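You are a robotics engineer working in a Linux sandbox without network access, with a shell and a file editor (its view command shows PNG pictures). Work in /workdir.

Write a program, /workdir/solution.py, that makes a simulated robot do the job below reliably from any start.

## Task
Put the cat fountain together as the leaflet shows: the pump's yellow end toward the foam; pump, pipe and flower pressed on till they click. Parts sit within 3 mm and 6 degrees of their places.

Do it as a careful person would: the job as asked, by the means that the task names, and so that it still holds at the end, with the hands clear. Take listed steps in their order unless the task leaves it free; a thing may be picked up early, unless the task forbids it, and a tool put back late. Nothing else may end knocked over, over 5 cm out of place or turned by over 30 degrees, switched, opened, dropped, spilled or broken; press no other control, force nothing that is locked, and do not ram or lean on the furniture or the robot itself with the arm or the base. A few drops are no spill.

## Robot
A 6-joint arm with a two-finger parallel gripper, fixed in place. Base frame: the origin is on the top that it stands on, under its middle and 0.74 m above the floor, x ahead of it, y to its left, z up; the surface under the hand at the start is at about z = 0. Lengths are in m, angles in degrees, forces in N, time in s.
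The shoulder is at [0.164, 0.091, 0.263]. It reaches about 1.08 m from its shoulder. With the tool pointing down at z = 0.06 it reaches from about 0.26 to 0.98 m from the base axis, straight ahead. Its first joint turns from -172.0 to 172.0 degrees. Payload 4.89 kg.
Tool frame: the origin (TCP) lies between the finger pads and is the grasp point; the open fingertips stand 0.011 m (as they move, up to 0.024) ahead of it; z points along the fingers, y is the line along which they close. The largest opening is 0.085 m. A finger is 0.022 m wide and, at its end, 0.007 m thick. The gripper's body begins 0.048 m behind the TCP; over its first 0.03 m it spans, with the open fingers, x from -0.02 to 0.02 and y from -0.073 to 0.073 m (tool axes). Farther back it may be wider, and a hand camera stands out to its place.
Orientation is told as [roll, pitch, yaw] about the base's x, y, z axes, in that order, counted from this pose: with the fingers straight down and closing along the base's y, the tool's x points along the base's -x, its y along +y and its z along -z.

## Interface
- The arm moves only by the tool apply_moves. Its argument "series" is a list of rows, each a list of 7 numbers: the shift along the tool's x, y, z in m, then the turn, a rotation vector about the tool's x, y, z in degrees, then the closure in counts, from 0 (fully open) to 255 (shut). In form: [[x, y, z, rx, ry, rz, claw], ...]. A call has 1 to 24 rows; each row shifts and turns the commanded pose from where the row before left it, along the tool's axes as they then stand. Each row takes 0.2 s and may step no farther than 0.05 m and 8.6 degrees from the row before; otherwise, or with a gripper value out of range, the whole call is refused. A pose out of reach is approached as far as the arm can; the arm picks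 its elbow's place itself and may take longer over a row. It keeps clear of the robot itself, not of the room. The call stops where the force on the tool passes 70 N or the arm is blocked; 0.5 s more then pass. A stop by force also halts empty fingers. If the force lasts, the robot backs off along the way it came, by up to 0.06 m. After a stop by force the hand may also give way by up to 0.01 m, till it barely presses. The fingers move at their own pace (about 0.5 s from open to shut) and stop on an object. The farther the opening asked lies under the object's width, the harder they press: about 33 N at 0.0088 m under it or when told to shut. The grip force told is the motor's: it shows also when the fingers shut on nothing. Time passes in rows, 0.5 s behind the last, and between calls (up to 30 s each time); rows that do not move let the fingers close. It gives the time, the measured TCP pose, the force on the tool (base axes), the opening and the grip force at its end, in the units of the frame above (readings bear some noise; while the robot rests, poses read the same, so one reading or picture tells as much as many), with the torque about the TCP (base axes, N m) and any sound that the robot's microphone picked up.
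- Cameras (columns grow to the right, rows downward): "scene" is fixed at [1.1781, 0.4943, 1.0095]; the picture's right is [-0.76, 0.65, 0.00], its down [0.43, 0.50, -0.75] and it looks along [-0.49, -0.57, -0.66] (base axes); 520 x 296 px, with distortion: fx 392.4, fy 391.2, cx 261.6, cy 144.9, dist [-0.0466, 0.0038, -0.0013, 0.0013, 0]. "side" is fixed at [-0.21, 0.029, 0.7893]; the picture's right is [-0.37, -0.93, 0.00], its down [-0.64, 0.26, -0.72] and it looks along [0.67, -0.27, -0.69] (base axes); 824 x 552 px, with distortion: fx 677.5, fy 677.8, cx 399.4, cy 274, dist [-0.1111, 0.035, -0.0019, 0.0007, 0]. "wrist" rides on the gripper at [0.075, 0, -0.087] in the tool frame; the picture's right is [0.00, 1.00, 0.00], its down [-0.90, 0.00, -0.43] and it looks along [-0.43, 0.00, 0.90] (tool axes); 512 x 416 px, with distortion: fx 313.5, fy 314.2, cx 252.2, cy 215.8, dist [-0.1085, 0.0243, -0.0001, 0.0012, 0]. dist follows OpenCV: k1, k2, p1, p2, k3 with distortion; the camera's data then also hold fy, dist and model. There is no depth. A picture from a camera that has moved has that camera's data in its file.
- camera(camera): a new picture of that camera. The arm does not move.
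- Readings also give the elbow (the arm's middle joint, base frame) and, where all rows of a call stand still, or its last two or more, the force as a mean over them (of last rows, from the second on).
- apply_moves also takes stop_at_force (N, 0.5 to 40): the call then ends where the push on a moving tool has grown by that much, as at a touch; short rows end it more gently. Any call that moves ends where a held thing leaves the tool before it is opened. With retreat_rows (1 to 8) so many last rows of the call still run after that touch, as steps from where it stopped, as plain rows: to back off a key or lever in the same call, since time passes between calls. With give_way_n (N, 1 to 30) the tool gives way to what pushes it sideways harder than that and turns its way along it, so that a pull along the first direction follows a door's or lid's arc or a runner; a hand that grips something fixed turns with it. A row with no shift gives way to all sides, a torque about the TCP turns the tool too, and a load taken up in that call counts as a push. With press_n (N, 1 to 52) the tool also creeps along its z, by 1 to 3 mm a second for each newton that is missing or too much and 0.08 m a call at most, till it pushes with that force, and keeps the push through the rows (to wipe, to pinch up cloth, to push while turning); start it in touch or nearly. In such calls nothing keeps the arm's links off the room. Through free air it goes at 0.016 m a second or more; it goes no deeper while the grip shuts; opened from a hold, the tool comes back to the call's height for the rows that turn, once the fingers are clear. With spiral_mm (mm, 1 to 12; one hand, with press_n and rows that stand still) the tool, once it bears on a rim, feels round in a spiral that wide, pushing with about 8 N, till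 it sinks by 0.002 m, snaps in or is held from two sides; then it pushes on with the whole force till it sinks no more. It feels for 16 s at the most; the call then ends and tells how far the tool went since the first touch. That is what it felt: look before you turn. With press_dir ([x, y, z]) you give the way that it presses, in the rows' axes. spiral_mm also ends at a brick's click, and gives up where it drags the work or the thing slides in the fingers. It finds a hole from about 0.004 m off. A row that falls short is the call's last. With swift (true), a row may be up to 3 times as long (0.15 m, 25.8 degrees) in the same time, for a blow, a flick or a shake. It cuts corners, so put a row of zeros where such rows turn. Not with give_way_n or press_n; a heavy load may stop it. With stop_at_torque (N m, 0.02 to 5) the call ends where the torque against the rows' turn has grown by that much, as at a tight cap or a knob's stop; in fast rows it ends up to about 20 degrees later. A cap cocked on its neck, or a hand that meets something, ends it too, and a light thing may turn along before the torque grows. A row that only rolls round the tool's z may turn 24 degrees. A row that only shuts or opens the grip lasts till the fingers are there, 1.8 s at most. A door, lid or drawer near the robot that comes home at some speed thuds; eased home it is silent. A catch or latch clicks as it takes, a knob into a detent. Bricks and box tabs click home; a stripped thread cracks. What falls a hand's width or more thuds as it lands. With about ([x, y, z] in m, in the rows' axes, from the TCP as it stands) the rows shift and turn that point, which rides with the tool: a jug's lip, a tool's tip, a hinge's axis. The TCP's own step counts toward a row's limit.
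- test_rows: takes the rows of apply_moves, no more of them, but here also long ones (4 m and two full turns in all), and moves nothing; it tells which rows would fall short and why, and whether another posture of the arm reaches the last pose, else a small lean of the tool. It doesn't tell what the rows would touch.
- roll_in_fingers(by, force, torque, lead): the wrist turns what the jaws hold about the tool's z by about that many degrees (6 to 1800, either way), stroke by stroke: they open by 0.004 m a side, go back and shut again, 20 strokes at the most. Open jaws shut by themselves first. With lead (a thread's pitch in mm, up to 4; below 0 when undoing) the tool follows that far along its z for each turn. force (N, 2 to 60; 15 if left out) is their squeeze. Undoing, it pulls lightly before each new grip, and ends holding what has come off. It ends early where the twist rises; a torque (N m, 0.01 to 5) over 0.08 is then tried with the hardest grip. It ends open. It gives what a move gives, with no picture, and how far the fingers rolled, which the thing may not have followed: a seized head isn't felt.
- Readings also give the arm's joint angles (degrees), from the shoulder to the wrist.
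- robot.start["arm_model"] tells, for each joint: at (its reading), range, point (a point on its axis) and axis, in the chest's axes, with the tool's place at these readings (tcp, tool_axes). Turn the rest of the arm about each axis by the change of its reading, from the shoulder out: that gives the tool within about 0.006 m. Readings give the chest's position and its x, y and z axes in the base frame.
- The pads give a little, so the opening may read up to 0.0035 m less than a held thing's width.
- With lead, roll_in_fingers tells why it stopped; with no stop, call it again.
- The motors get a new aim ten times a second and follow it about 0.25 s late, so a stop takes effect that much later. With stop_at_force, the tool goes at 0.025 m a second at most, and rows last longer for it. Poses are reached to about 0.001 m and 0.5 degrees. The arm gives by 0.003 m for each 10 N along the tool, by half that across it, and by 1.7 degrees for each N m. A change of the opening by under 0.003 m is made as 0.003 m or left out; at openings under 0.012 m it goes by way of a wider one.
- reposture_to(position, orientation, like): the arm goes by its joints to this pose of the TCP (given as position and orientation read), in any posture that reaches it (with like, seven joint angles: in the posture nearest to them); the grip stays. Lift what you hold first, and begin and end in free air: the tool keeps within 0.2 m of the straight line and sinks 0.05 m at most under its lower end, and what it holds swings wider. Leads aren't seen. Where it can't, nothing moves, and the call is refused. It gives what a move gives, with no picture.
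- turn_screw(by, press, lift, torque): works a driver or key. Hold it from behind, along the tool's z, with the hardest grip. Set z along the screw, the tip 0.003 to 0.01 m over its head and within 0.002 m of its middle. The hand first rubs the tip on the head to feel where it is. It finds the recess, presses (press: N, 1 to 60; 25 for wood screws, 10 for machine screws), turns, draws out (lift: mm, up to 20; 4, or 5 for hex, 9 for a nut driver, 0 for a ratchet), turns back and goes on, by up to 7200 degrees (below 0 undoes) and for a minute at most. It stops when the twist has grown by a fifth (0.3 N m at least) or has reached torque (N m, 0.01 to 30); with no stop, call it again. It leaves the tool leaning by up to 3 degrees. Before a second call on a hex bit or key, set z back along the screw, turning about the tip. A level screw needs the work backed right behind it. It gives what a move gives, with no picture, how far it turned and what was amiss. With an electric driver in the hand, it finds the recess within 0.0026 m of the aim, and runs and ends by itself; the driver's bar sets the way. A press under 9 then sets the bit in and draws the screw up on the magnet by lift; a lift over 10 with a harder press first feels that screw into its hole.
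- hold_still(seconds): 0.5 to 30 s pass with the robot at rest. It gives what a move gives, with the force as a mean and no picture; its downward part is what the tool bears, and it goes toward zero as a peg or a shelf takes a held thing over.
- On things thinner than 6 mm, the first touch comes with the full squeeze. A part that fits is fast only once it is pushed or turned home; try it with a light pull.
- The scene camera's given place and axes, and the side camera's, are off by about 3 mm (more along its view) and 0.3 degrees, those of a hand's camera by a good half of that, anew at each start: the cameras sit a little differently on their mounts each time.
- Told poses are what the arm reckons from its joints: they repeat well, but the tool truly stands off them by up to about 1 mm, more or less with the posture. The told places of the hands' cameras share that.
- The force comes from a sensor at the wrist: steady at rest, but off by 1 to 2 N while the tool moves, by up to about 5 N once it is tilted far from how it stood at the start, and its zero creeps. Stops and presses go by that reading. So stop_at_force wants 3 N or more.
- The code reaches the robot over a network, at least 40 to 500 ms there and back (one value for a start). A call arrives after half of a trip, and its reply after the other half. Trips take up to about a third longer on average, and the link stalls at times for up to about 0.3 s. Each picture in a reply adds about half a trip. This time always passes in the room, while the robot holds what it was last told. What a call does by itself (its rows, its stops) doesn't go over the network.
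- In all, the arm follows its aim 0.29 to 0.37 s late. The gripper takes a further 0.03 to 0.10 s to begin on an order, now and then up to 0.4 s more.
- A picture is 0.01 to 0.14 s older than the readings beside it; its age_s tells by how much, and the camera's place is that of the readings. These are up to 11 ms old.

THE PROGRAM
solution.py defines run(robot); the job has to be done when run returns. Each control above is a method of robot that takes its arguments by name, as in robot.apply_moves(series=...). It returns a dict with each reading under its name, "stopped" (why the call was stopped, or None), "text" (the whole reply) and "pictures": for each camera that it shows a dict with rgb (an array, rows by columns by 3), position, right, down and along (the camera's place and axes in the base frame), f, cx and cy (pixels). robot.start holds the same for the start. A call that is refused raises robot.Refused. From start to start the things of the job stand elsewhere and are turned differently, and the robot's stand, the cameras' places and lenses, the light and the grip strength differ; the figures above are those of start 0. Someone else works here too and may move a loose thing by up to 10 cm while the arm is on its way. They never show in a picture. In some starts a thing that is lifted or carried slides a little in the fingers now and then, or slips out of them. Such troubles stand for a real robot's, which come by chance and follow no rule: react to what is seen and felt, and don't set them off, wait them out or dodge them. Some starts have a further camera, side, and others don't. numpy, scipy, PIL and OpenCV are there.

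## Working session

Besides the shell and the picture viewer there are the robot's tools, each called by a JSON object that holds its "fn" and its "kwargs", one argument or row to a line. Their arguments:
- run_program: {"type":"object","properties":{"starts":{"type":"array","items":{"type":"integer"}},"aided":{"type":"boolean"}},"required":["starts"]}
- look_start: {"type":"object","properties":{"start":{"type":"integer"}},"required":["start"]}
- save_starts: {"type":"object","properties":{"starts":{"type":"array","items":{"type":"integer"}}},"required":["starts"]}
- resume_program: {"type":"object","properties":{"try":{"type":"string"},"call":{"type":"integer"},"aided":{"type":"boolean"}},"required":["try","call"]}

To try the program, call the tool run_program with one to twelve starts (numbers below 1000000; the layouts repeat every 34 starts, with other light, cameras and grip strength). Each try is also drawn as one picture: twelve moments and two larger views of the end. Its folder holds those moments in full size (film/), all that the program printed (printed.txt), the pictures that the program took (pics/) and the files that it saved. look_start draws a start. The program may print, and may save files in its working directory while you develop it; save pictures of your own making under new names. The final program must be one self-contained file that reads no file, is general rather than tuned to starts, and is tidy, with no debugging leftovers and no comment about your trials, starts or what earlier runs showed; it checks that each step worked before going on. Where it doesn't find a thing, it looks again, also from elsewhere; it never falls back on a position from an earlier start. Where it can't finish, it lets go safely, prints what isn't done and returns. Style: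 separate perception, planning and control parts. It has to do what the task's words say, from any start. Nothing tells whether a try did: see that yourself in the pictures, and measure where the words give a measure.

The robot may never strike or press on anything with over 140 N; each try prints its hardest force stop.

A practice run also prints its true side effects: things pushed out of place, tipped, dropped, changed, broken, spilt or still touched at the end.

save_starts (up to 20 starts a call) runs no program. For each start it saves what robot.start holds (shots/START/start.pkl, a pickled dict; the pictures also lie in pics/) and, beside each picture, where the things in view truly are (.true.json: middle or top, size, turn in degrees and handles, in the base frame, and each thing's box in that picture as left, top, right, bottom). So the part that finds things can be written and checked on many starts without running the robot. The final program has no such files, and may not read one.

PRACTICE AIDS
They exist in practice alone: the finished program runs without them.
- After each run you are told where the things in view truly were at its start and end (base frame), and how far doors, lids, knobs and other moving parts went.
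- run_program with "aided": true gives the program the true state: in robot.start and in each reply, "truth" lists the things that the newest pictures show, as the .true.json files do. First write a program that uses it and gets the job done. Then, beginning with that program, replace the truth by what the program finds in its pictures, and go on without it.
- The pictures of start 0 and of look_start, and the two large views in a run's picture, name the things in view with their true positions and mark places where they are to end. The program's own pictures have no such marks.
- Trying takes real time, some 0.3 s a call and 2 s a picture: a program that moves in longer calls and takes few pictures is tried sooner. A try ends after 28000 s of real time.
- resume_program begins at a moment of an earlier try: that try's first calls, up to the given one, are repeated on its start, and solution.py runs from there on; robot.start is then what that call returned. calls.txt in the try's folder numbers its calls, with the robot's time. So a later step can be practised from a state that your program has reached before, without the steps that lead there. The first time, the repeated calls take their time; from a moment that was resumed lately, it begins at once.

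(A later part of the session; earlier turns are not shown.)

```bash
cd /workdir/dev; cat src/a5_plan.py src/a6_tasks.py
```

```text
# ======================================================================================
# Planning: the arm and the room
# ======================================================================================

SHOULDER = np.array([0.06, 0.0, 0.2631])
UPPER_ARM, FOREARM, SIDE_STEP, WRIST_LINK, HAND_LENGTH = 0.425, 0.392, 0.134, 0.1, 0.242
JOINTS_LOW = np.array([-168.0, -30.0, 10.0, -60.0, 20.0, -171.0])
JOINTS_HIGH = np.array([168.0, 108.0, 157.5, 268.0, 160.0, 171.0])
TABLE = Solid.box((-3, -3, -1), (3, 3, 0))
STAND = [Solid.box((-0.125, -0.22, 0.07), (0.148, 0.122, 0.1)), Solid.drum(0.12, 0.0, 0.07),
         Solid.drum(0.075, 0.1, 0.2).at(shift(0.06))]
POLE = Solid.drum(0.03, 0.1, 1.2).at(shift(-0.08, -0.168))
ROW_LENGTH, ROW_TURN = 0.04, 7.5


def cross(a, b):
    return np.array([a[1] * b[2] - a[2] * b[1], a[2] * b[0] - a[0] * b[2], a[0] * b[1] - a[1] * b[0]])


def joints_for(tool):
    """The elbow-up joint angles for a tool pose, or None."""
    ahead = tool[:3, 2]
    wrist = tool[:3, 3] - HAND_LENGTH * ahead - SHOULDER
    radius = np.hypot(wrist[0], wrist[1])
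    if radius < SIDE_STEP + 0.01:
        return None
    pan = np.arctan2(wrist[1], wrist[0]) - np.arcsin(SIDE_STEP / radius)
    out, side = np.array([np.cos(pan), np.sin(pan), 0.0]), np.array([-np.sin(pan), np.cos(pan), 0.0])
    link = unit(cross(ahead, side))
    far, high = (wrist - WRIST_LINK * link) @ out, wrist[2] - WRIST_LINK * link[2]
    cosine = (far ** 2 + high ** 2 - UPPER_ARM ** 2 - FOREARM ** 2) / (2 * UPPER_ARM * FOREARM)
    if abs(cosine) > 1:
        return None
    elbow = np.arccos(cosine)
    lift = np.arctan2(far, high) - np.arctan2(FOREARM * np.sin(elbow), UPPER_ARM + FOREARM * cosine)
    pitch = lift + elbow + np.pi / 2 - np.arctan2(link @ out, link[2])
    roll = np.arctan2(cross(tool[:3, 0], link) @ ahead, -link @ tool[:3, 0])
    return np.degrees([pan, lift, elbow, pitch, np.arccos(np.clip(ahead @ side, -1, 1)), roll])


def balls(start, end, radius, count):
    return np.c_[np.linspace(start, end, count), np.full(count, radius)]


def posture(joints):
    """The tool's pose, and the shoulder with the upper arm, the forearm and the wrist as balls."""
    pan, lift, elbow, pitch, swing, roll = np.radians(joints)
    out, side = np.array([np.cos(pan), np.sin(pan), 0.0]), np.array([-np.sin(pan), np.cos(pan), 0.0])
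    upper, lower, link = (out * np.sin(angle) + Z * np.cos(angle)
                          for angle in (lift, lift + elbow, lift + elbow + np.pi / 2 - pitch))
    bend = SHOULDER + UPPER_ARM * upper
    end = bend + FOREARM * lower
    wrist = end + SIDE_STEP * side + WRIST_LINK * link
    ahead = side * np.cos(swing) + cross(side, link) * np.sin(swing)
    x = -link * np.cos(roll) - cross(ahead, link) * np.sin(roll)
    tool = pose(np.column_stack([x, cross(ahead, x), ahead]), wrist + HAND_LENGTH * ahead)
    near = np.vstack([balls(SHOULDER, SHOULDER + 0.16 * side, 0.06, 4), balls(SHOULDER - 0.1 * Z, SHOULDER, 0.06, 3),
                      balls(SHOULDER + 0.138 * side, bend + 0.138 * side, 0.052, 9)])
    middle = np.vstack([balls(bend, bend + 0.138 * side, 0.06, 4),
                        balls(bend + 0.015 * side, end + 0.015 * side, 0.076, 9)])
    far = np.vstack([balls(end - 0.013 * side, end + 0.127 * side, 0.042, 4),
                     balls(wrist - 0.11 * link, wrist + 0.01 * link, 0.042, 4),
                     balls(wrist - 0.02 * ahead, wrist + 0.07 * ahead, 0.042, 3)])
    return tool, near, middle, far


class Bodies:
    """Many solids, to be measured against many balls at once."""

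    def __init__(self, solids):
        self.normals = np.vstack([solid.normals for solid in solids])
        self.offsets = np.concatenate([solid.offsets for solid in solids])
        self.firsts = np.cumsum([0] + [len(solid.offsets) for solid in solids[:-1]])

    def gap(self, rows):
        gaps = np.maximum.reduceat(self.normals @ rows[:, :3].T - self.offsets[:, None], self.firsts)
        return float((gaps.min(axis=0) - rows[:, 3]).min())


def rows_between(start, goal, length=ROW_LENGTH):
    return max(distance(start, goal) / length, turn_between(start, goal) / ROW_TURN)


def straight(start, goal, length=ROW_LENGTH):
    """Poses along the straight line to the goal, one for each row."""
    count = max(1, int(np.ceil(rows_between(start, goal, length))))
    return [between(start, goal, (index + 1) / count) for index in range(count)]


class Space:
    """Where the hand can be among some solids, at one opening and with what it holds."""

    STAND, POLE = Bodies(STAND), Bodies([POLE])

    def __init__(self, solids, opening, load=np.zeros((0, 3))):
        self.room = Bodies([TABLE] + solids)
        self.hand = np.vstack([hand_balls(opening), np.c_[load, np.zeros(len(load))]])

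    def clearance(self, tool):
        """The gap to the room; below zero also where the arm cannot take this pose."""
        joints = joints_for(tool)
        if joints is None:
            return -1.0
        slack = 0.02 * min((joints - JOINTS_LOW).min(), (JOINTS_HIGH - joints).min())
        _, near, middle, far = posture(joints)
        hand = np.c_[moved(tool, self.hand[:, :3]), self.hand[:, 3]]
        outer = np.vstack([hand, far])
        own = min((spatial.distance.cdist(outer[:, :3], near[:, :3]) - outer[:, 3:] - near[:, 3]).min(),
                  self.STAND.gap(np.vstack([outer, middle])), self.POLE.gap(np.vstack([outer, middle, near])))
        thick = hand[:, 3] > 0
        return min(slack, 5 * (own - 0.014), self.room.gap(hand[~thick]),
                   self.room.gap(np.vstack([hand[thick], far, middle])) - 0.008)

    def least_clearance(self, start, goal):
        least = self.clearance(start)
        for tool in straight(start, goal, 0.012):
            if least < 0:
                break
            least = min(least, self.clearance(tool))
        return least

    def _sweep(self, first, last, needed):
        """The poses of a move by the joints, one for each row, or None if it comes too close."""
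        rough = [posture(joints)[0] for joints in np.linspace(first, last, 9)]
        rows = 8 * max(rows_between(a, b) for a, b in zip(rough, rough[1:]))
        tools = [posture(joints)[0] for joints in np.linspace(first, last, 2 * int(rows + 1) + 1)[1:]]
        if all(self.clearance(tool) >= needed(tool) for tool in tools[3::4] + tools):
            return tools[1::2]
        return None

    def route(self, start, goal):
        """A clear way to the goal, as direct as may be, or None."""
        return self._route(start, goal, 0.025) or self._route(start, goal, 0.008)

    def _route(self, start, goal, margin):
        ends = [(end, self.clearance(end) - 0.002) for end in (start, goal)]
        if ends[0][1] < -0.9 or ends[1][1] < -0.002:
            return None

        def needed(tool):
            return min([margin] + [gap + 0.15 * distance(tool, end) for end, gap in ends])

        stops = [start, goal] + [via for via in detours(start) + detours(goal) if self.clearance(via) >= needed(via)]
        joints = [joints_for(stop) for stop in stops]
        lengths = np.array([[0.02 + distance(a, b) + turn_between(a, b) / 900 for a in stops] for b in stops])
        sweeps = {}
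        while True:
            before = csgraph.dijkstra(lengths, indices=0, return_predecessors=True)[1]
            if before[1] < 0:
                return None
            legs = [(before[1], 1)]
            while legs[0][0] != 0:
                legs.insert(0, (before[legs[0][0]], legs[0][0]))
            for a, b in legs:
                sweeps[a, b] = sweeps.get((a, b)) or self._sweep(joints[a], joints[b], needed)
                if not sweeps[a, b]:
                    lengths[a, b] = 0
                    break
            else:
                return [tool for leg in legs for tool in sweeps[leg]]


def detours(tool):
    """Poses by which to leave or reach a tight one: higher up, farther back, aside, or upright at an easy radius."""
    vias = [raised(tool, height) for height in (0.04, 0.09, 0.15)] + [tool @ shift(z=-back) for back in (0.05, 0.12)]
    vias += [shift(x, y, z) @ tool for x, y in circle(0.07, 6) for z in (0.01, 0.05)]
    joints = joints_for(tool)
    for lift, elbow in ((10.0, 122.0), (0.0, 112.0), (25.0, 85.0)):
        vias.append(posture([np.clip(joints[0], -90, 90), lift, elbow, lift + elbow, 90.0, joints[5]])[0])
    return vias


# ======================================================================================
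# Planning: holds, stopovers and viewpoints
# ======================================================================================

BACK_OFF, STEEPEST = 0.04, 66.0
Grip = namedtuple("Grip", "cost opening")
Transfer = namedtuple("Transfer", "cost hold target opening")


def tilt(tool):
    return angle_between(tool[:3, 2], -Z)


def lifted(tool):
    """Just clear of the table, and back the way that the hand came."""
    return raised(tool, 0.012) @ shift(z=-0.02)


def hover_height(kind, seat):
    """How far over its seat a part is measured before it goes in."""
    return max(kind.entry + 0.025, 0.095 - seat[2, 3])


def rise_from(room, thing):
    """How far a part has to go straight up to be out of the bowl; None for one on the table."""
    inside = (np.abs((inverse(room.bowl.pose) @ thing.pose)[:2, 3]) < (0.1, 0.075)).all()
    return hover_height(thing.kind, thing.pose) if inside else None


class Site:
    """A part at one pose among other solids: how the hand can take it there, or leave it."""

    def __init__(self, kind, where, solids, rise=None, spares=(0.018, 0.012, 0.007), open_side=np.zeros(3)):
        self.where, self.rise, self.spares, self.open_side = where, rise, spares, open_side
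        self.solids, self.own = solids, Thing(kind, where).solids()
        self.spaces, self.grips = {}, {}
        self.banned = []  # tool poses that have failed

    def _fits(self, hold, opening):
        tool = self.where @ hold.tool
        if any(turn_between(tool, other) < 12 and distance(tool, other) < 0.011 for other in self.banned):
            return False
        if opening not in self.spaces:
            self.spaces[opening] = Space(self.solids + self.own, opening), Space(self.solids, opening)
        beside, holding = self.spaces[opening]
        shut = tool @ shift(z=tip_reach(hold.width) - tip_reach(opening))
        return (beside.least_clearance(shut, tool @ shift(z=-BACK_OFF)) > 0.001
                and holding.least_clearance(tool, raised(tool, self.rise) if self.rise else lifted(tool)) > 0.001)

    def grip(self, hold):
        """The widest opening that fits for this hold and what it costs, or None."""
        if id(hold) not in self.grips:
            tool, grip = self.where @ hold.tool, None
            if tilt(tool) < STEEPEST and self._fits(hold, hold.width + self.spares[-1]):
                spare = next(spare for spare in self.spares if self._fits(hold, hold.width + spare))
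                _, _, elbow, _, _, roll = joints_for(tool)
                strain = max(0.0, 1 - elbow / 20) + 0.2 * (roll / 170) ** 4
                cost = (tilt(tool) / 45) ** 2 + 40 * (self.spares[0] - spare) + strain
                grip = Grip(cost + 0.3 * max(0.0, -tool[:3, 0] @ self.open_side), hold.width + spare)
            self.grips[id(hold)] = grip
        return self.grips[id(hold)]


def from_above(holds, poses):
    """The holds in which the hand comes from above on a part in one of these poses."""
    return [hold for hold in holds if any(tilt(where @ hold.tool) < STEEPEST for where in poses)]


def best_transfer(holds, source, targets, limit=np.inf):
    """The cheapest way to take a part from one site to one of some others, or None."""
    def least_cost(hold, site):
        return hold.cost + (tilt(source.where @ hold.tool) / 45) ** 2 + 1.5 * (tilt(site.where @ hold.tool) / 45) ** 2

    best = None
    for least, hold, site in sorted(((least_cost(hold, site), hold, site) for hold in holds for site in targets),
                                    key=lambda option: option[0]):
        if least >= (best.cost if best else limit):
            break
        take = source.grip(hold)
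        leave = take and site.grip(hold)
        if leave:
            swing = abs(joints_for(source.where @ hold.tool)[5] - joints_for(site.where @ hold.tool)[5])
            cost = hold.cost + take.cost + 1.5 * leave.cost + swing / 900
            if cost < (best.cost if best else limit):
                best = Transfer(cost, hold, site.where, take.opening)
    return best


def stopovers(kind, rest, source, solids, spots):
    """Sites on the bare table where a part can be put down in this rest pose, the handiest first."""
    room = Bodies(solids + STAND)
    points = outline_points(kind)
    places = []
    for spot, yaw in itertools.product(spots, range(0, 360, 30)):
        where = flat_pose(*spot, yaw) @ rest
        gap = room.gap(np.c_[moved(where, points), np.zeros(len(points))])
        if gap > 0.02:
            awkward = abs(np.linalg.norm(spot - SHOULDER[:2]) - 0.55)
            places.append((distance(source, where) + 2 * awkward - 3 * min(gap, 0.08), len(places), where))
    return [Site(kind, where, solids, spares=(0.012, 0.007)) for *_, where in sorted(places)]


def resting_sites(room, kind, place):
    """Sites to put a part down: this place if it is a free one on the table, then others near it, then any rest."""
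    rest, solids = kind.rest_like(place), room.obstacles()
    if abs(place[2, 3] - rest[2, 3]) < 0.0025 and room.has_space_for(Thing(kind, place)):
        yield Site(kind, place, solids, spares=(0.012, 0.007))
    for rest in [rest] + kind.rests + kind.tumbles:
        yield from stopovers(kind, rest, place, solids, room.spots())


def seat_site(room, step, where, solids):
    """A seat as a site. The camera sees it best from the side away from the bowl's middle."""
    outward = unit(room.bowl.pose[:3, :2] @ step.seat[:2, 3])
    return Site(step.kind, where, solids, hover_height(step.kind, where), (0.01, 0.006), outward)


def plan_transfer(room, thing, step, banned):
    """How to bring a part to its seat, and True; where no one hold does it well, to a stopover, and False.

    A small perched part also goes by way of the table, as its tilt cannot be seen well enough.
    """
    kind, solids = thing.kind, room.obstacles(thing)
    source = Site(kind, thing.pose, solids, rise_from(room, thing))
    seats = [seat_site(room, step, where, solids) for where in variants(kind, room.seat(step))]
    for site in [source] + seats:
        site.banned = banned
    direct = best_transfer(kind.holds, source, seats)
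    if direct and direct.cost < kind.fair_cost and (kind.large or not thing.perched):
        return direct, True
    takers = [hold for hold in kind.holds if source.grip(hold)]
    givers = [hold for hold in kind.holds if any(site.grip(hold) for site in seats)]
    sites = stopovers(kind, kind.rests[0], thing.pose, solids, room.spots())[:150] if takers and givers else []
    for site in sites:
        site.banned = banned
    setters = from_above(takers, kind.rests[:1])
    for limit, site in itertools.product((kind.fair_cost, direct.cost - 0.5 if direct else np.inf), sites):
        first = best_transfer(setters, source, [site])
        if first and best_transfer(givers, site, seats, limit):
            return first, False
    if sites and not direct:
        return plan_righting(kind, takers, source, seats + sites[:24], solids, room.spots()), False
    return direct, True


def plan_righting(kind, takers, source, goals, solids, spots):
    """A first move for a tumbled part: to more room, or half way over, so that the next one can set it upright."""
    for rest in [kind.rest_like(source.where)] + kind.tumbles:
        setters = from_above(takers, variants(kind, rest))
        righters = from_above(from_above(kind.holds, [rest]), kind.rests)
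        for site in stopovers(kind, rest, source.where, solids, spots)[:60] if setters and righters else []:
            twins = [Site(kind, where, solids, spares=site.spares) for where in variants(kind, site.where)]
            first = best_transfer(setters, source, twins)
            if first and best_transfer(righters, site, goals):
                return first
    return None


def plan_clearing(room, thing):
    """A loose part that crowds this one, and how to move it aside; None and None if there is none to move."""
    points = moved(thing.pose, outline_points(thing.kind))
    gaps = {other: min(solid.gaps(points).min() for solid in other.solids())
            for other in room.loose if other is not thing}
    for other in sorted((other for other in gaps if gaps[other] < 0.035), key=gaps.get):
        kind, solids = other.kind, room.obstacles(other)
        spots = room.spots()
        spots = spots[np.linalg.norm(spots - thing.middle()[:2], axis=1) > thing.kind.radius + kind.radius + 0.06]
        sites = stopovers(kind, kind.rest_like(other.pose), other.pose, solids, spots)[:24]
        transfer = best_transfer(kind.holds, Site(kind, other.pose, solids), sites)
        if transfer:
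            return other, transfer
    return None, None


def plan_lift(space, tool, rise):
    """The way up from a pick: out of the bowl, or, where there is room, above all that lies about."""
    if rise:
        return straight(tool, raised(tool, rise), 0.006)
    tops = [raised(lifted(tool), height) for height in (0.045, 0.025)]
    top = next((top for top in tops if space.least_clearance(lifted(tool), top) > 0.004), None)
    way = straight(tool, raised(tool, 0.012), 0.006) + [lifted(tool)]
    return way if top is None else way + straight(lifted(tool), top, 0.025)


def plan_retreat(space, tool):
    """The way out of close quarters: back along the fingers, or upward where that is barred."""
    goals = [tool @ shift(z=-BACK_OFF), raised(tool, BACK_OFF), tool]
    return max(goals, key=lambda goal: min(space.clearance(goal), 0.002))


def plan_peek(space, kind, where, hold):
    """The tool's pose over the bowl. A part as wide as the bowl is held aside, so that the bowl still shows."""
    tool = where @ hold.tool
    camera = (hold.tool @ CAMERA_MOUNT)[:3, 3] * (1, 1, 0)
    overhang = (outline_points(kind) @ unit(camera)).max() - np.linalg.norm(camera)
    asides = [where @ shift(*(-unit(camera) * (gap + 0.8 * max(0.0, overhang)))) @ hold.tool
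              for gap in (0.035, 0.016) if kind.tray]
    return next((aside for aside in asides if space.least_clearance(aside, tool) > 0.003), tool)


def plan_release(hold, sites):
    """The first of these sites at which a part held this way can be let go, and the opening for it."""
    for site in sites:
        grip = site.grip(hold)
        if grip:
            return site.where, grip.opening
    return None, None


def plan_press(room, thing):
    """The most upright pose in which the shut fingertips rest on a part's top, or None."""
    space = Space(room.obstacles(thing), 0.0)
    top = moved(thing.pose, (0.0, 0.0, thing.kind.knob))
    for lean in (0, 8, -8, 16, -16, 25, -25):
        tools = [flat_pose(*top[:2], yaw, top[2]) @ turn(Y, lean) @ POINTING_DOWN @ shift(z=-tip_reach(0.0))
                 for yaw in range(0, 360, 30)]
        tools = [tool for tool in tools if space.least_clearance(tool, raised(tool, 0.03)) > 0.003]
        if tools:
            return min(tools, key=lambda tool: abs(joints_for(tool)[5]))
    return None


def free_space(room, opening):
    """Where the hand can go, with what it holds."""
    if not room.held:
        return Space(room.obstacles(), opening)
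    return Space(room.obstacles(), room.hold.width, moved(inverse(room.hold.tool), outline_points(room.held.kind)))


def viewpoints(room, space, tool, point, span, subject, unlike, slant):
    """Tool poses whose camera sees a point from this far, the best first: near the tool, and unlike some others."""
    joints, screens, options = joints_for(tool), room.screens(subject), []
    patch = point + np.vstack([np.zeros(3), 0.035 * X, -0.035 * X, 0.035 * Y, -0.035 * Y])
    for yaw, lean in itertools.product(range(0, 360, 30), (0, 25, -20, 45)):
        gaze = flat_pose(*point[:2], yaw, point[2]) @ turn(Y, lean) @ POINTING_DOWN
        option = gaze @ inverse(CAMERA_MOUNT @ shift(z=span))
        if space.clearance(option) > 0.03:
            to_camera = inverse(option @ CAMERA_MOUNT)
            hidden = np.any([solid.at(to_camera).hides(moved(to_camera, patch)) for solid in screens], axis=0).mean()
            alike = sum(max(0.0, 100 - turn_between(option, other)) / 30 for other in unlike)
            cost = abs(lean - slant) / 60 + 5 * hidden + alike + np.abs(joints_for(option) - joints).max() / 200
            options.append((cost, len(options), option))
    return [option for *_, option in sorted(options)]


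class Coverage:
    """Which parts of the table are still to be looked at, those near a point first."""

    def __init__(self, room, near, spread):
        self.room, self.cells = room, room.cells(0.04)
        self.wanted = np.exp(-np.linalg.norm(self.cells[:, :2] - near[:2], axis=1) / spread)
        self.apart = spatial.distance.cdist(self.cells, self.cells)

    def next_point(self, span):
        """Where to look from this far, or None when all has been seen."""
        if (self.wanted > 0).mean() < 0.03:
            return None
        index = np.argmax(np.exp(-(2 * self.apart / span) ** 2) @ self.wanted * (0.3 + (self.wanted > 0)))
        self.wanted[self.apart[index] < 0.2 * span] = 0
        return self.cells[index] + 0.03 * Z

    def cover(self, view, span):
        seen = moved(inverse(view.camera), self.cells)
        screens = STAND + self.room.leaflet.solids() + (self.room.bowl.solids() if self.room.fallen else [])
        hidden = np.any([solid.hides(seen) for solid in view.blockers(screens)], axis=0)
        self.wanted[view.contains(view.pixels(seen), 35) & (seen[:, 2] < 1.45 * span) & ~hidden] = 0
```

```bash
cd /workdir/dev; cat src/a7_arm.py src/a8_scout.py
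```

```text
# ======================================================================================
# Control: the arm
# ======================================================================================

class Setback(Exception):
    """Something went wrong in a way that looking again may mend."""


class Blocked(Setback):
    """The hand does not get where it should, so it had better come another way."""


class Arm:
    """Moves the hand. Rows build on the commanded pose, so that is tracked here as the aim."""

    def __init__(self, robot):
        self.robot, self.claw = robot, 0
        self.clicks = self.pops = 0
        self._read(robot.start)
        self.aim = self.tool

    def _read(self, reply):
        rotation = Rotation.from_euler("xyz", reply["orientation"], degrees=True).as_matrix()
        self.tool = pose(rotation, reply["position"]) @ POINTING_DOWN
        self.opening, self.force = reply["grip_width"], np.array(reply["contact_force"])
        self.grip_force = reply["finger_force"]  #dev
        self.stopped = reply.get("stopped")
        self.clicks += bool(re.search("heard:.*(snap|click)", reply.get("text", "")))
        self.pops += bool(re.search("heard:.*pop", reply.get("text", "")))
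        log_reply(self, reply)  #dev

    def _send(self, tools, **options):
        steps = [inverse(a) @ b for a, b in zip([self.aim] + tools, tools)]
        rows = [[*map(float, step[:3, 3]), *map(float, rotation_vector(step)), self.claw] for step in steps]
        self._read(self.robot.apply_moves(series=rows, **options))
        self.aim = self.tool if self.stopped else tools[-1]

    def follow(self, tools):
        """Goes through free air, a row for each pose, and comes to rest."""
        tools = tools + tools[-1:]
        for first in range(0, len(tools), 24):
            self._send(tools[first:first + 24])
            if self.stopped or distance(self.aim, self.tool) > 0.008:
                self.aim = self.tool
                if "left the tool" in (self.stopped or ""):
                    raise Setback("the part has slipped on the way")
                raise Blocked(f"the arm stopped on its way ({self.stopped or 'it falls short'})")
        astray = distance(self.aim, self.tool) > 0.002 or turn_between(self.aim, self.tool) > 1
        self.aim = between(self.aim, self.tool, 1.0 if astray else 0.3)

    def move(self, goal, length=0.02):
        self.follow(straight(self.aim, goal, length))

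    def feel(self, goal, force=4.0, length=0.003):
        """Goes straight toward the goal until it touches something; tells whether it did."""
        start = self.aim
        way = goal[:3, 3] - start[:3, 3]
        self._send(straight(start, goal, max(length, np.linalg.norm(way) / 23)), stop_at_force=force)
        if self.stopped and "row's line" in self.stopped:
            self.aim = between(start, goal, (self.tool[:3, 3] - start[:3, 3]) @ way / (way @ way))
        if not self.stopped and distance(self.aim, self.tool) > 0.005:
            self.aim = self.tool
        return bool(self.stopped)

    def press_till_click(self, force, depth):
        """Pushes down step by step, up to this force and depth, and eases off.

        It ends at the first click, unless a joint has popped open that may need a click of its own.
        """
        start, clicks, top, rest = self.aim, self.clicks, self.tool[2, 3], self.force[2]
        for _ in range(12):
            self._send([raised(self.aim, -0.001), raised(self.aim, -0.002)])
            log("push", self.force, (top - self.tool[2, 3]) * 1e3)  #dev
            done = self.clicks > clicks and not self.pops
            sunk = top - self.tool[2, 3] > depth + 0.002 * self.pops
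            if done or sunk or self.stopped or self.force[2] - rest > force:
                break
        self._send(straight(self.aim, self.tool if self.stopped else raised(start, self.tool[2, 3] - top), 0.004))

    def set_opening(self, opening, wait=True):
        self.claw = int(np.clip(round(255 * (1 - opening / WIDEST)), 0, 255))
        if wait:
            self.wait()

    def wait(self):
        self._send([self.aim])

    def asked_opening(self):
        return WIDEST * (1 - self.claw / 255)


# ======================================================================================
# Control: looking
# ======================================================================================

CLEAR = 0.13  # the margin by which a sighting's score leaves no doubt


class Scout:
    """Carries the hand camera about, and keeps the record of the room up to date."""

    def __init__(self, robot, arm):
        self.robot, self.arm = robot, arm
        self.mount = inverse(arm.tool) @ told_camera(robot.start["pictures"]["wrist"])
        self.room, self.cast = None, None
        self.phantoms = []
        self.leaflet_views = []

    def shoot(self):
        picture = self.robot.camera(camera="wrist")["pictures"]["wrist"]
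        view = View(picture, self.arm.tool @ self.mount, self.arm.tool, self.arm.opening, self.cast)
        if self.room and self.room.held:
            self.room.held.pose = self.arm.tool @ inverse(self.room.hold.tool)
        log_view(self, picture, view)  #dev
        return view

    def space(self):
        return free_space(self.room, self.arm.asked_opening())

    def travel(self, goal):
        route = self.space().route(self.arm.aim, goal)
        if route is None:
            raise Blocked("there is no clear way")
        self.arm.follow(route)

    def look_at(self, point, span, subject=None, unlike=(), slant=10):
        """A picture of a point from about this far, or None if the camera cannot get there."""
        space = self.space()
        for scale in (1.0, 0.8, 1.25):
            for tool in viewpoints(self.room, space, self.arm.aim, point, scale * span, subject, unlike, slant)[:3]:
                route = space.route(self.arm.aim, tool)
                if route:
                    self.arm.follow(route)
                    return self.shoot()
        return None

    def find_room(self):
        """Finds the bowl and the leaflet by the fixed cameras, else by turning the hand where it is."""
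        pictures = self.robot.start["pictures"]
        views = [View(picture, told_camera(picture)) for name, picture in pictures.items() if name != "wrist"]
        home = self.arm.aim
        for yaw in (0, 70, 140, -70, -140, None):
            landmarks = find_landmarks(views)
            if landmarks:
                self.room = Room(*landmarks)
                return
            if yaw is not None and Space([], WIDEST).least_clearance(home, home @ turn(Z, yaw)) > 0:
                self.arm.move(home @ turn(Z, yaw))
                views.append(self.shoot())
                self.arm.move(home)
        raise Setback("the bowl and the leaflet were not found")

    def measure_bowl(self):
        """Looks at the empty bowl from several sides, which also tells the camera's place and colour cast."""
        room, views = self.room, []
        for span in (0.27, 0.22, 0.36, 0.19):
            centre = moved(room.bowl.pose, (0, 0, 0.04))
            view = self.look_at(centre, span, room.bowl, [view.tool for view in views])
            if view is None:
                raise Setback("the bowl cannot be looked at")
            found = Overhead(view, centre, 0.25, 0.002, room.screens(room.bowl)).find(BOWL)
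            log("bowl", [round(float(f.score), 2) for f in found], found and off_truth(BOWL, found[0].pose))  #dev
            if found and found[0].score > 0.3:
                views = [other for other in views if distance(found[0].pose, room.bowl.pose) < 0.012] + [view]
                room.bowl.pose = levelled(found[0].pose)
        if len(views) < 2:
            raise Setback("the bowl is not where it seemed to be")
        screens = room.screens(room.bowl)
        fits = [calibrate(views, Thing(BOWL, room.bowl.pose @ turn(Z, yaw)), screens) for yaw in (0, 180)]
        correction, found = max(fits, key=lambda fit: fit[1].score)
        log("mount", correction[:3, 3] * 1e3, rotation_vector(correction), [f[1].score for f in fits], off_truth(BOWL, found.pose))  #dev
        self.mount, room.bowl.pose = self.mount @ correction, found.pose
        self.cast = colour_cast([view.rgb for view in views])
        log("cast", *self.cast)  #dev

    def search(self, near, spread, lost=None):
        """Looks over the table, from a point outward, until a lost kind, or else all that is missing, is found."""
        room, known, sightings = self.room, list(self.room.loose), []

        def is_over(margin):
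            room.loose = list(known)
            room.admit(sightings, margin)
            log("missing", [k.name for k in room.missing()], margin)  #dev
            return lost not in room.missing() if lost else not room.missing()

        def settles(view, point):
            room.loose = list(known)
            if lost:
                self.track_known(view)
            sightings.extend(self.weighed(spot_parts(view, room, point)))
            return is_over(CLEAR) or lost in room.fallen and self.find_perched(view, lost, point)

        for span in (0.28,) if lost else (0.42, 0.28):
            coverage = Coverage(room, near, spread)
            while (point := coverage.next_point(span)) is not None:
                if view := self.look_at(point, span):
                    self.track_leaflet(view)
                    coverage.cover(view, span)
                    if settles(view, point):
                        return
            for hunch in room.hunches(sightings):
                if view := self.look_at(hunch.middle(), 0.2):
                    sightings[:] = [(score, thing) for score, thing in sightings if not thing.is_like(hunch)]
                    if settles(view, hunch.middle()):
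                        return
            if is_over(0.0):
                return

    def find_perched(self, view, kind, point):
        """Follows up the best sighting of a fallen part on or against another thing; tells whether it was true."""
        room = self.room
        sightings = self.weighed(spot_perched(unexplained(view, room), room, kind, point, 0.25))
        score, thing = max(sightings, key=lambda sighting: sighting[0], default=(0.0, None))
        if score < 0.25:
            return False
        views = [unexplained(view, room) for view in self.look_round(thing)]
        for view in views:
            sightings += spot_perched(view, room, kind, thing.middle(), 0.04 + kind.radius)
        found = settle_perched(views, room, sightings) if len(views) > 1 else None
        (room.loose if found else self.phantoms).append(found or thing)
        return bool(found)

    def look_round(self, thing):
        """Pictures of a thing from three sides."""
        views, span = [], 0.2 + thing.kind.radius
        for _ in range(3):
            if view := self.look_at(thing.middle(), span, thing, [other.tool for other in views], 25):
                self.track_known(view)
                views.append(view)
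        return views

    def examine(self, thing):
        """Makes out which way up a fallen part lies, and gives its new record."""
        room, views = self.room, self.look_round(thing)
        room.loose.remove(thing)
        found = settle_fallen([unexplained(view, room) for view in views], room, thing) if views else thing
        if found is None:
            self.phantoms.append(thing)
            raise Setback("the part is not where it was seen")
        room.loose.append(found)
        return found

    def weighed(self, sightings):
        """A sighting counts for less where an earlier one has come to nothing."""
        return [(score * 0.7 ** sum(map(thing.is_like, self.phantoms)), thing) for score, thing in sightings]

    def confirm(self, thing):
        """Measures a loose part from where the hand is, and tells whether it lies just as it did before."""
        before, found = thing.pose, measure_lying(self.shoot(), self.room, thing)
        if found.score < 0.85 * thing.kind.plain:
            self.room.loose.remove(thing)
            self.phantoms.append(thing)
            raise Setback("the part is not where it was seen")
        thing.pose = found.pose
        if distance(before, thing.pose) > 0.012 or turn_between(before, thing.pose) > 12:
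            raise Setback("the part has been moved")
        return distance(before, thing.pose) < 0.0025 and turn_between(before, thing.pose) < 3

    def track_known(self, view):
        """Follows the known things that show in a picture, as a falling part may have pushed them."""
        room = self.room
        for thing in room.loose:
            if share_seen(view, thing.kind.shape, thing.pose, room.screens(thing)) > 0.5:
                found = measure_lying(view, room, thing)
                if found.score > thing.kind.plain + (CLEAR if distance(found.pose, thing.pose) > 0.015 else 0.0):
                    thing.pose = found.pose
        if share_seen(view, BOWL.shape, room.bowl.pose, room.screens(room.bowl)) > 0.5:
            self.track_fountain(view)

    def track_leaflet(self, view):
        """Makes the leaflet's pose more exact with the first few pictures that show it."""
        if len(self.leaflet_views) < 5 and share_seen(view, LEAFLET.shape, self.room.leaflet.pose) > 0.1:
            self.leaflet_views.append(view)
            self.room.leaflet.pose = measure_leaflet(self.leaflet_views, self.room)

    def track_fountain(self, view, rough=False):
        """Follows the bowl in a picture, if it shows there; tells whether it stands where it stood."""
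        before, found = self.room.bowl.pose, measure_fountain(view, self.room, self.room.bowl.pose, rough)
        if found and found.score < 0.3:
            found = max(found, find_fountain(view, self.room) or found, key=lambda sighting: sighting.score)
            if found.score < 0.3:
                return False
        if found:
            self.room.move_fountain(found.pose)
        return distance(before, self.room.bowl.pose) < 0.008

    def review_fountain(self):
        """Looks at the bowl from farther off, and from other sides if need be."""
        room, tools = self.room, []
        for span in (0.26, 0.34, 0.42):
            view = self.look_at(moved(room.bowl.pose, (0, 0, 0.07)), span, room.bowl, tools)
            if view and (self.track_fountain(view) or self.track_fountain(view)):
                return view
            tools.append(self.arm.aim)
        raise Setback("the bowl was not found again")
```

```bash
cd /workdir/dev; cat src/a9_job.py
```

```text
# ======================================================================================
# Control: the job
# ======================================================================================

# Where a part is tried over its seat, one after the other: x, y and yaw.
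AROUND = ((0, 1), (0, -1), (1, 0), (-1, 0), (0.7, 0.7), (-0.7, -0.7), (0.7, -0.7), (-0.7, 0.7))
RINGS = ((0.0, 1, 0.0), (0.0007, 4, 0.0), (0.0008, 4, 0.3), (0.0016, 8, -0.3), (0.0027, 8, 0.0))
TRIALS = [(size * x, size * y, yaw) for size, count, yaw in RINGS for x, y in AROUND[:count]]


class Job:
    """Fetches and fits the parts one after the other, and mends what goes wrong."""

    ATTEMPTS = 12

    def __init__(self, robot):
        self.arm = Arm(robot)
        self.scout = Scout(robot, self.arm)
        self.room = None
        self.done = []
        self.grasp = None      # the tool in the held part's frame, as last known for sure
        self.origin = None     # where the part in work was last on the table
        self.banned = []       # tool poses at which taking or leaving a part has failed

    def assemble(self):
        self.arm.set_opening(WIDEST, wait=False)
        self.scout.find_room()
        self.room = self.scout.room
        self.persist("bowl", self.scout.measure_bowl)
        self.persist("parts", lambda: self.scout.search(self.room.bowl.pose[:3, 3], 0.5))
        for step in STEPS:
            self.origin, self.banned = self.room.bowl.pose, []
            self.persist(step.name, lambda: self.carry_out(step))
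            self.done.append(step.name)

    def persist(self, name, action):
        for _ in range(self.ATTEMPTS):
            try:
                return action()
            except Setback as setback:
                print(f"{name}: {setback}")
                self.recover()
        raise Setback(f"gave up on the {name}")

    def carry_out(self, step):
        self.fit(step)
        if step.kind.knob:
            self.press_home(step)
        if step.kind is FLOWER:
            self.turn_square(step)

    def fit(self, step):
        """Brings a step's part to its seat, by way of stopovers where that is needed."""
        for _ in range(4):
            if step.name in self.room.seated:
                return
            thing = self.locate(step.kind)
            transfer, direct = plan_transfer(self.room, thing, step, self.banned)
            if transfer is None:
                self.make_room(thing)
                raise Setback("there is no way to take the part there")
            log("PLAN", step.name, direct, transfer.cost, tilt(thing.pose @ transfer.hold.tool), tilt(transfer.target @ transfer.hold.tool))  #dev
            self.take(thing, transfer)
            try:
                if direct:
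                    return self.insert(step, transfer.target)
                self.put_down(transfer.target)
            except Blocked:
                self.banned.append(transfer.target @ transfer.hold.tool)
                raise
        raise Setback("the part does not come to lie as it should")

    def make_room(self, thing):
        """For a part that cannot be taken: moves aside what crowds it, plans less warily, and looks for it anew."""
        room = self.room
        other, transfer = plan_clearing(room, thing)
        if other:
            log("CLEARING", other.kind.name, transfer.cost)  #dev
            self.take(other, transfer)
            self.put_down(transfer.target)
        elif room.berth < 0.003:
            self.scout.phantoms.append(thing)
        self.origin, self.banned, room.berth = thing.pose, [], max(0.002, room.berth - 0.005)
        room.loose.remove(thing)

    def locate(self, kind):
        """The nearest part of a kind. If none is found, the whole table is looked over afresh."""
        room = self.room
        if kind in room.missing():
            self.scout.search(self.origin[:3, 3], 0.15, kind)
        if not any(thing.kind is kind for thing in room.loose):
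            room.loose, self.scout.phantoms = [], []
            room.fallen.add(kind)
            self.scout.search(self.origin[:3, 3], 0.5)
        things = [thing for thing in room.loose if thing.kind is kind]
        if not things:
            raise Setback("the part was not found")
        thing = min(things, key=lambda thing: distance(thing.pose, self.origin))
        return self.scout.examine(thing) if kind.tumbles and kind in room.fallen and not thing.perched else thing

    # Taking a part

    def take(self, thing, transfer):
        arm, scout, room, hold = self.arm, self.scout, self.room, transfer.hold
        self.origin, rise = thing.pose, rise_from(room, thing)
        arm.set_opening(transfer.opening, wait=False)
        space, pick = scout.space(), thing.pose @ hold.tool
        back = next((back for back in (0.11, 0.08, 0.06) if space.least_clearance(
            pick @ shift(z=-back), pick @ shift(z=-BACK_OFF)) > 0.002), BACK_OFF)
        self.banned.append(pick)
        scout.travel(pick @ shift(z=-back))
        scout.confirm(thing)
        for _ in range(3):
            arm.move(thing.pose @ hold.tool @ shift(z=-BACK_OFF))
            if scout.confirm(thing):
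                break
        self.origin, pick = thing.pose, thing.pose @ hold.tool
        arm.move(pick @ shift(z=0.005 - BACK_OFF))
        if arm.feel(pick, 6.0, 0.005):
            arm.move(pick @ shift(z=-BACK_OFF))
            raise Setback("the fingers met something")
        arm.set_opening(0.62 * hold.width if thing.kind.soft else 0.0)
        log("gripped", arm.opening, hold.width, arm.grip_force)  #dev
        if not self.grips(thing.kind, hold):
            arm.set_opening(transfer.opening)
            arm.move(pick @ shift(z=-BACK_OFF))
            raise Setback("the fingers did not close on the part")
        self.banned.pop()
        room.loose.remove(thing)
        miss = inverse(pick) @ arm.tool
        self.grasp = hold.tool @ shift(miss[0, 3], 0.0, miss[2, 3]) @ turn(Y, rotation_vector(miss)[1])
        room.held, room.hold, thing.perched = thing, hold._replace(tool=self.grasp), False
        arm.follow(plan_lift(scout.space(), arm.aim, rise))
        self.check_hold()

    def grips(self, kind, hold):
        if kind.soft:
            return self.arm.opening > self.arm.asked_opening() + 0.0008
        return abs(self.arm.opening - hold.width + 0.001) < 0.004

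    def check_hold(self):
        """Measures the part in the fingers and gives the picture; it is a setback if the part is gone."""
        room, view = self.room, self.scout.shoot()
        found, slid = measure_held(view, room, view.tool @ inverse(self.grasp))
        if slid or found.score < 0.25:
            self.arm.wait()
        if not self.grips(room.held.kind, room.hold):
            self.origin = room.held.pose
            self.abandon()
            raise Setback("the part has left the fingers")
        if found.score >= 0.25:
            room.held.pose = found.pose
            room.hold = room.hold._replace(tool=inverse(found.pose) @ view.tool)
            swing = turn_between(self.grasp, room.hold.tool)
            self.grasp = room.hold.tool if slid else self.grasp
            if swing > 22:
                raise Setback("the part has swung round in the fingers")
        return view

    def abandon(self):
        """Gives up the held part. What is still between the fingers is first lowered on to what is beneath it."""
        arm, room = self.arm, self.room
        room.fallen.add(room.held.kind)
        room.held = None
        if arm.opening > arm.asked_opening() + 0.002:
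            for _ in range(8):
                if arm.feel(raised(arm.aim, -0.04)):
                    break
            arm.set_opening(arm.opening + 0.012)
        arm.move(plan_retreat(self.scout.space(), arm.aim))

    # Putting it down

    def let_go(self, opening):
        arm, room, thing = self.arm, self.room, self.room.held
        thing.pose = arm.tool @ inverse(room.hold.tool)
        arm.set_opening(opening)
        room.held = None
        return thing

    def put_down(self, place):
        """Leaves the held part on the table, at this place if it can be, else at a free one nearby."""
        arm, room, kind = self.arm, self.room, self.room.held.kind
        place, opening = plan_release(room.hold, resting_sites(room, kind, place))
        if place is None:
            raise Setback("there is no place to put the part down")
        self.scout.travel(lifted(place @ room.hold.tool))
        self.check_hold()
        arm.move(raised(place, 0.012) @ room.hold.tool)
        arm.feel(raised(place, -0.008) @ room.hold.tool, 4.0, 0.002)
        thing = self.let_go(opening)
        thing.pose = self.origin = place
        room.loose.append(thing)
        arm.move(arm.aim @ shift(z=-BACK_OFF), 0.015)

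    def insert(self, step, planned):
        """Carries the held part over its seat, feeds it in, lets go and looks at the result."""
        arm, room, kind = self.arm, self.room, step.kind
        variant = inverse(room.seat(step)) @ planned
        hover = hover_height(kind, planned)
        self.scout.travel(plan_peek(self.scout.space(), kind, raised(planned, hover), room.hold))
        self.check_both(rough=True)
        arm.move(raised(room.seat(step) @ variant, hover) @ room.hold.tool)
        level = kind.entry
        for trial in TRIALS:
            arm.move(raised(room.seat(step) @ variant, level + 0.008) @ room.hold.tool)
            self.check_both()
            seat = room.seat(step) @ variant
            _, opening = plan_release(room.hold, [seat_site(room, step, seat, room.obstacles())])
            if opening is None:
                raise Setback("the part cannot go in as it is held")
            clicks = arm.clicks
            level = self.feed(kind, seat @ flat_pose(*trial), level + 0.003)
            if level is None:
                break
        else:
            raise Blocked("the part does not go in")
        if kind.knob and arm.clicks == clicks and tilt(arm.aim) < 15:
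            arm.press_till_click(38.0, 0.004)
        thing = self.let_go(opening)
        thing.clicked = arm.clicks > clicks
        room.loose.append(thing)
        arm.move(arm.aim @ shift(z=-BACK_OFF), 0.015)
        self.inspect(step, thing)

    def check_both(self, rough=False):
        """Measures the held part and the bowl in one picture."""
        if not self.scout.track_fountain(self.check_hold(), rough):
            raise Setback("the bowl has been moved")

    def feed(self, kind, seat, height):
        """Lowers the held part from this height. Gives None if it goes in, else the height at which it catches."""
        arm, hold = self.arm, self.room.hold
        arm.move(raised(seat, height) @ hold.tool)
        for force in kind.pushes:
            touched = arm.feel(raised(seat, -0.006) @ hold.tool, force, 0.001 if kind.soft else 0.002)
            error = inverse(seat) @ arm.tool @ inverse(hold.tool)
            log("touch", kind.name, error[:3, 3] * 1e3, rotation_vector(error), arm.force, touched)  #dev
            if not touched:
                raise Blocked("the part has not met its seat")
            if error[2, 3] < (0.0035 if kind.knob else 0.0024):
                return None
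        if not kind.large:
            return kind.entry
        self.check_hold()  # a large part swings in the fingers where its edge catches
        return float(np.clip(error[2, 3], 0.003, kind.entry))

    def inspect(self, step, thing):
        """Looks at a part that was left in the bowl, and records it as seated if it is."""
        arm, room = self.arm, self.room
        if self.scout.space().least_clearance(arm.aim, raised(arm.aim, 0.04)) > 0.002:
            arm.move(raised(arm.aim, 0.04))
        view = self.scout.shoot()
        flat = measure_flat(view, room, thing, nearest_variant(step.kind, room.seat(step), thing.pose))
        askew = measure_askew([view], thing, room.screens(thing))
        room.loose.remove(thing)
        room.seated[step.name], thing.pose = thing, flat.pose
        self.scout.track_fountain(view)
        thing.pose = nearest_variant(step.kind, flat.pose, room.bowl.pose)
        log("CHECK", step.name, *[x for f in (flat, askew) for e in [inverse(nearest_variant(step.kind, room.bowl.pose @ step.seat, f.pose)) @ f.pose] for x in (e[:3, 3] * 1e3, rotation_vector(e), f.score)], thing.clicked)  #dev
        needed = max(0.25, (0.95 if step.kind.large else 0.7) * askew.score)
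        sits = any(found.score > needed and room.is_seat(step, found.pose) for found in (flat, askew))
        if not sits and not thing.clicked:
            room.unseat(step, askew.pose)
            raise Setback("the part does not sit right")

    def press_home(self, step):
        """Presses on a part that has not clicked yet with the shut fingertips."""
        arm, thing = self.arm, self.room.seated[step.name]
        if thing.clicked:
            return
        tool = plan_press(self.room, thing)
        if tool is None:
            raise Setback("the fingertips cannot get at the part")
        self.scout.travel(raised(tool, 0.03))
        arm.set_opening(0.0)
        clicks = arm.clicks
        arm.move(raised(tool, 0.008))
        if arm.feel(raised(tool, -0.006)) and arm.clicks == clicks:
            log("top", (arm.tool[2, 3] - tool[2, 3]) * 1e3)  #dev
            arm.press_till_click(45.0, 0.005)
        thing.clicked = arm.clicks > clicks
        if thing.clicked and step.base:
            thing.pose = nearest_variant(step.kind, self.room.seat(step), thing.pose)
        arm.move(raised(tool, 0.03), 0.01)
        arm.set_opening(0.05, wait=False)
        self.scout.review_fountain()
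        if not thing.clicked:
            self.room.unseat(step, thing.pose)
            raise Setback("the part has not clicked")

    def turn_square(self, step):
        """A round joint clicks at any angle, so the part is turned afterwards if it is not square with the bowl."""
        arm, room, thing = self.arm, self.room, self.room.seated[step.name]
        view = self.scout.review_fountain()
        seat = nearest_variant(step.kind, room.seat(step), thing.pose)
        thing.pose = max((measure_flat(view, room, thing, seat @ turn(Z, yaw)) for yaw in (0, -20, 20)),
                         key=lambda found: found.score).pose
        seat = pose(nearest_variant(step.kind, seat, thing.pose)[:3, :3], thing.pose[:3, 3])
        log("SQUARE", rotation_vector(inverse(seat) @ thing.pose)[2], off_truth(FLOWER, thing.pose))  #dev
        if turn_between(seat, thing.pose) < 3:
            return
        source, target = (Site(step.kind, where, room.obstacles(thing), 0.001) for where in (thing.pose, seat))
        transfer = best_transfer(step.kind.holds, source, [target])
        if transfer is None:
            raise Setback("the fingers cannot get at the part")
        arm.set_opening(transfer.opening, wait=False)
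        self.scout.travel(thing.pose @ transfer.hold.tool @ shift(z=-BACK_OFF))
        if not arm.feel(thing.pose @ transfer.hold.tool, 6.0, 0.005):
            arm.set_opening(0.0)
            arm.move(seat @ transfer.hold.tool)
            arm.set_opening(transfer.opening)
        arm.move(arm.aim @ shift(z=-BACK_OFF), 0.015)
        raise Setback("the part sat crooked")

    # After a setback

    def recover(self):
        """Gets the hand empty and clear again."""
        for _ in range(4):
            try:
                if self.room.held:
                    self.check_hold()
                    rise = rise_from(self.room, self.room.held)
                    if rise:
                        self.arm.move(raised(self.arm.aim, rise), 0.01)
                    self.put_down(self.origin)
                    self.scout.review_fountain()
                if self.scout.space().clearance(self.arm.aim) < 0.01:
                    self.arm.move(plan_retreat(self.scout.space(), self.arm.aim))
                return
            except Setback as setback:
                print(f"then: {setback}")
        raise Setback("the hand could not be freed")

    def finish(self):
        """Lets go of what is still held, low over whatever is beneath it, and draws the hand back."""
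        arm = self.arm
        try:
            if self.room and self.room.held:
                self.abandon()
            if self.room and self.scout.space().least_clearance(arm.aim, raised(arm.aim, 0.08)) > 0:
                arm.move(raised(arm.aim, 0.08))
        except Setback as setback:
            print(f"drawing back: {setback}")


def run(robot):
    job = Job(robot)
    try:
        job.assemble()
    except (Setback, robot.Refused) as reason:
        print(f"Stopped: {reason}")
    job.finish()
    undone = [step.name for step in STEPS if step.name not in job.done]
    print("Not done: " + ", ".join(undone) if undone else "The fountain is put together.")
```

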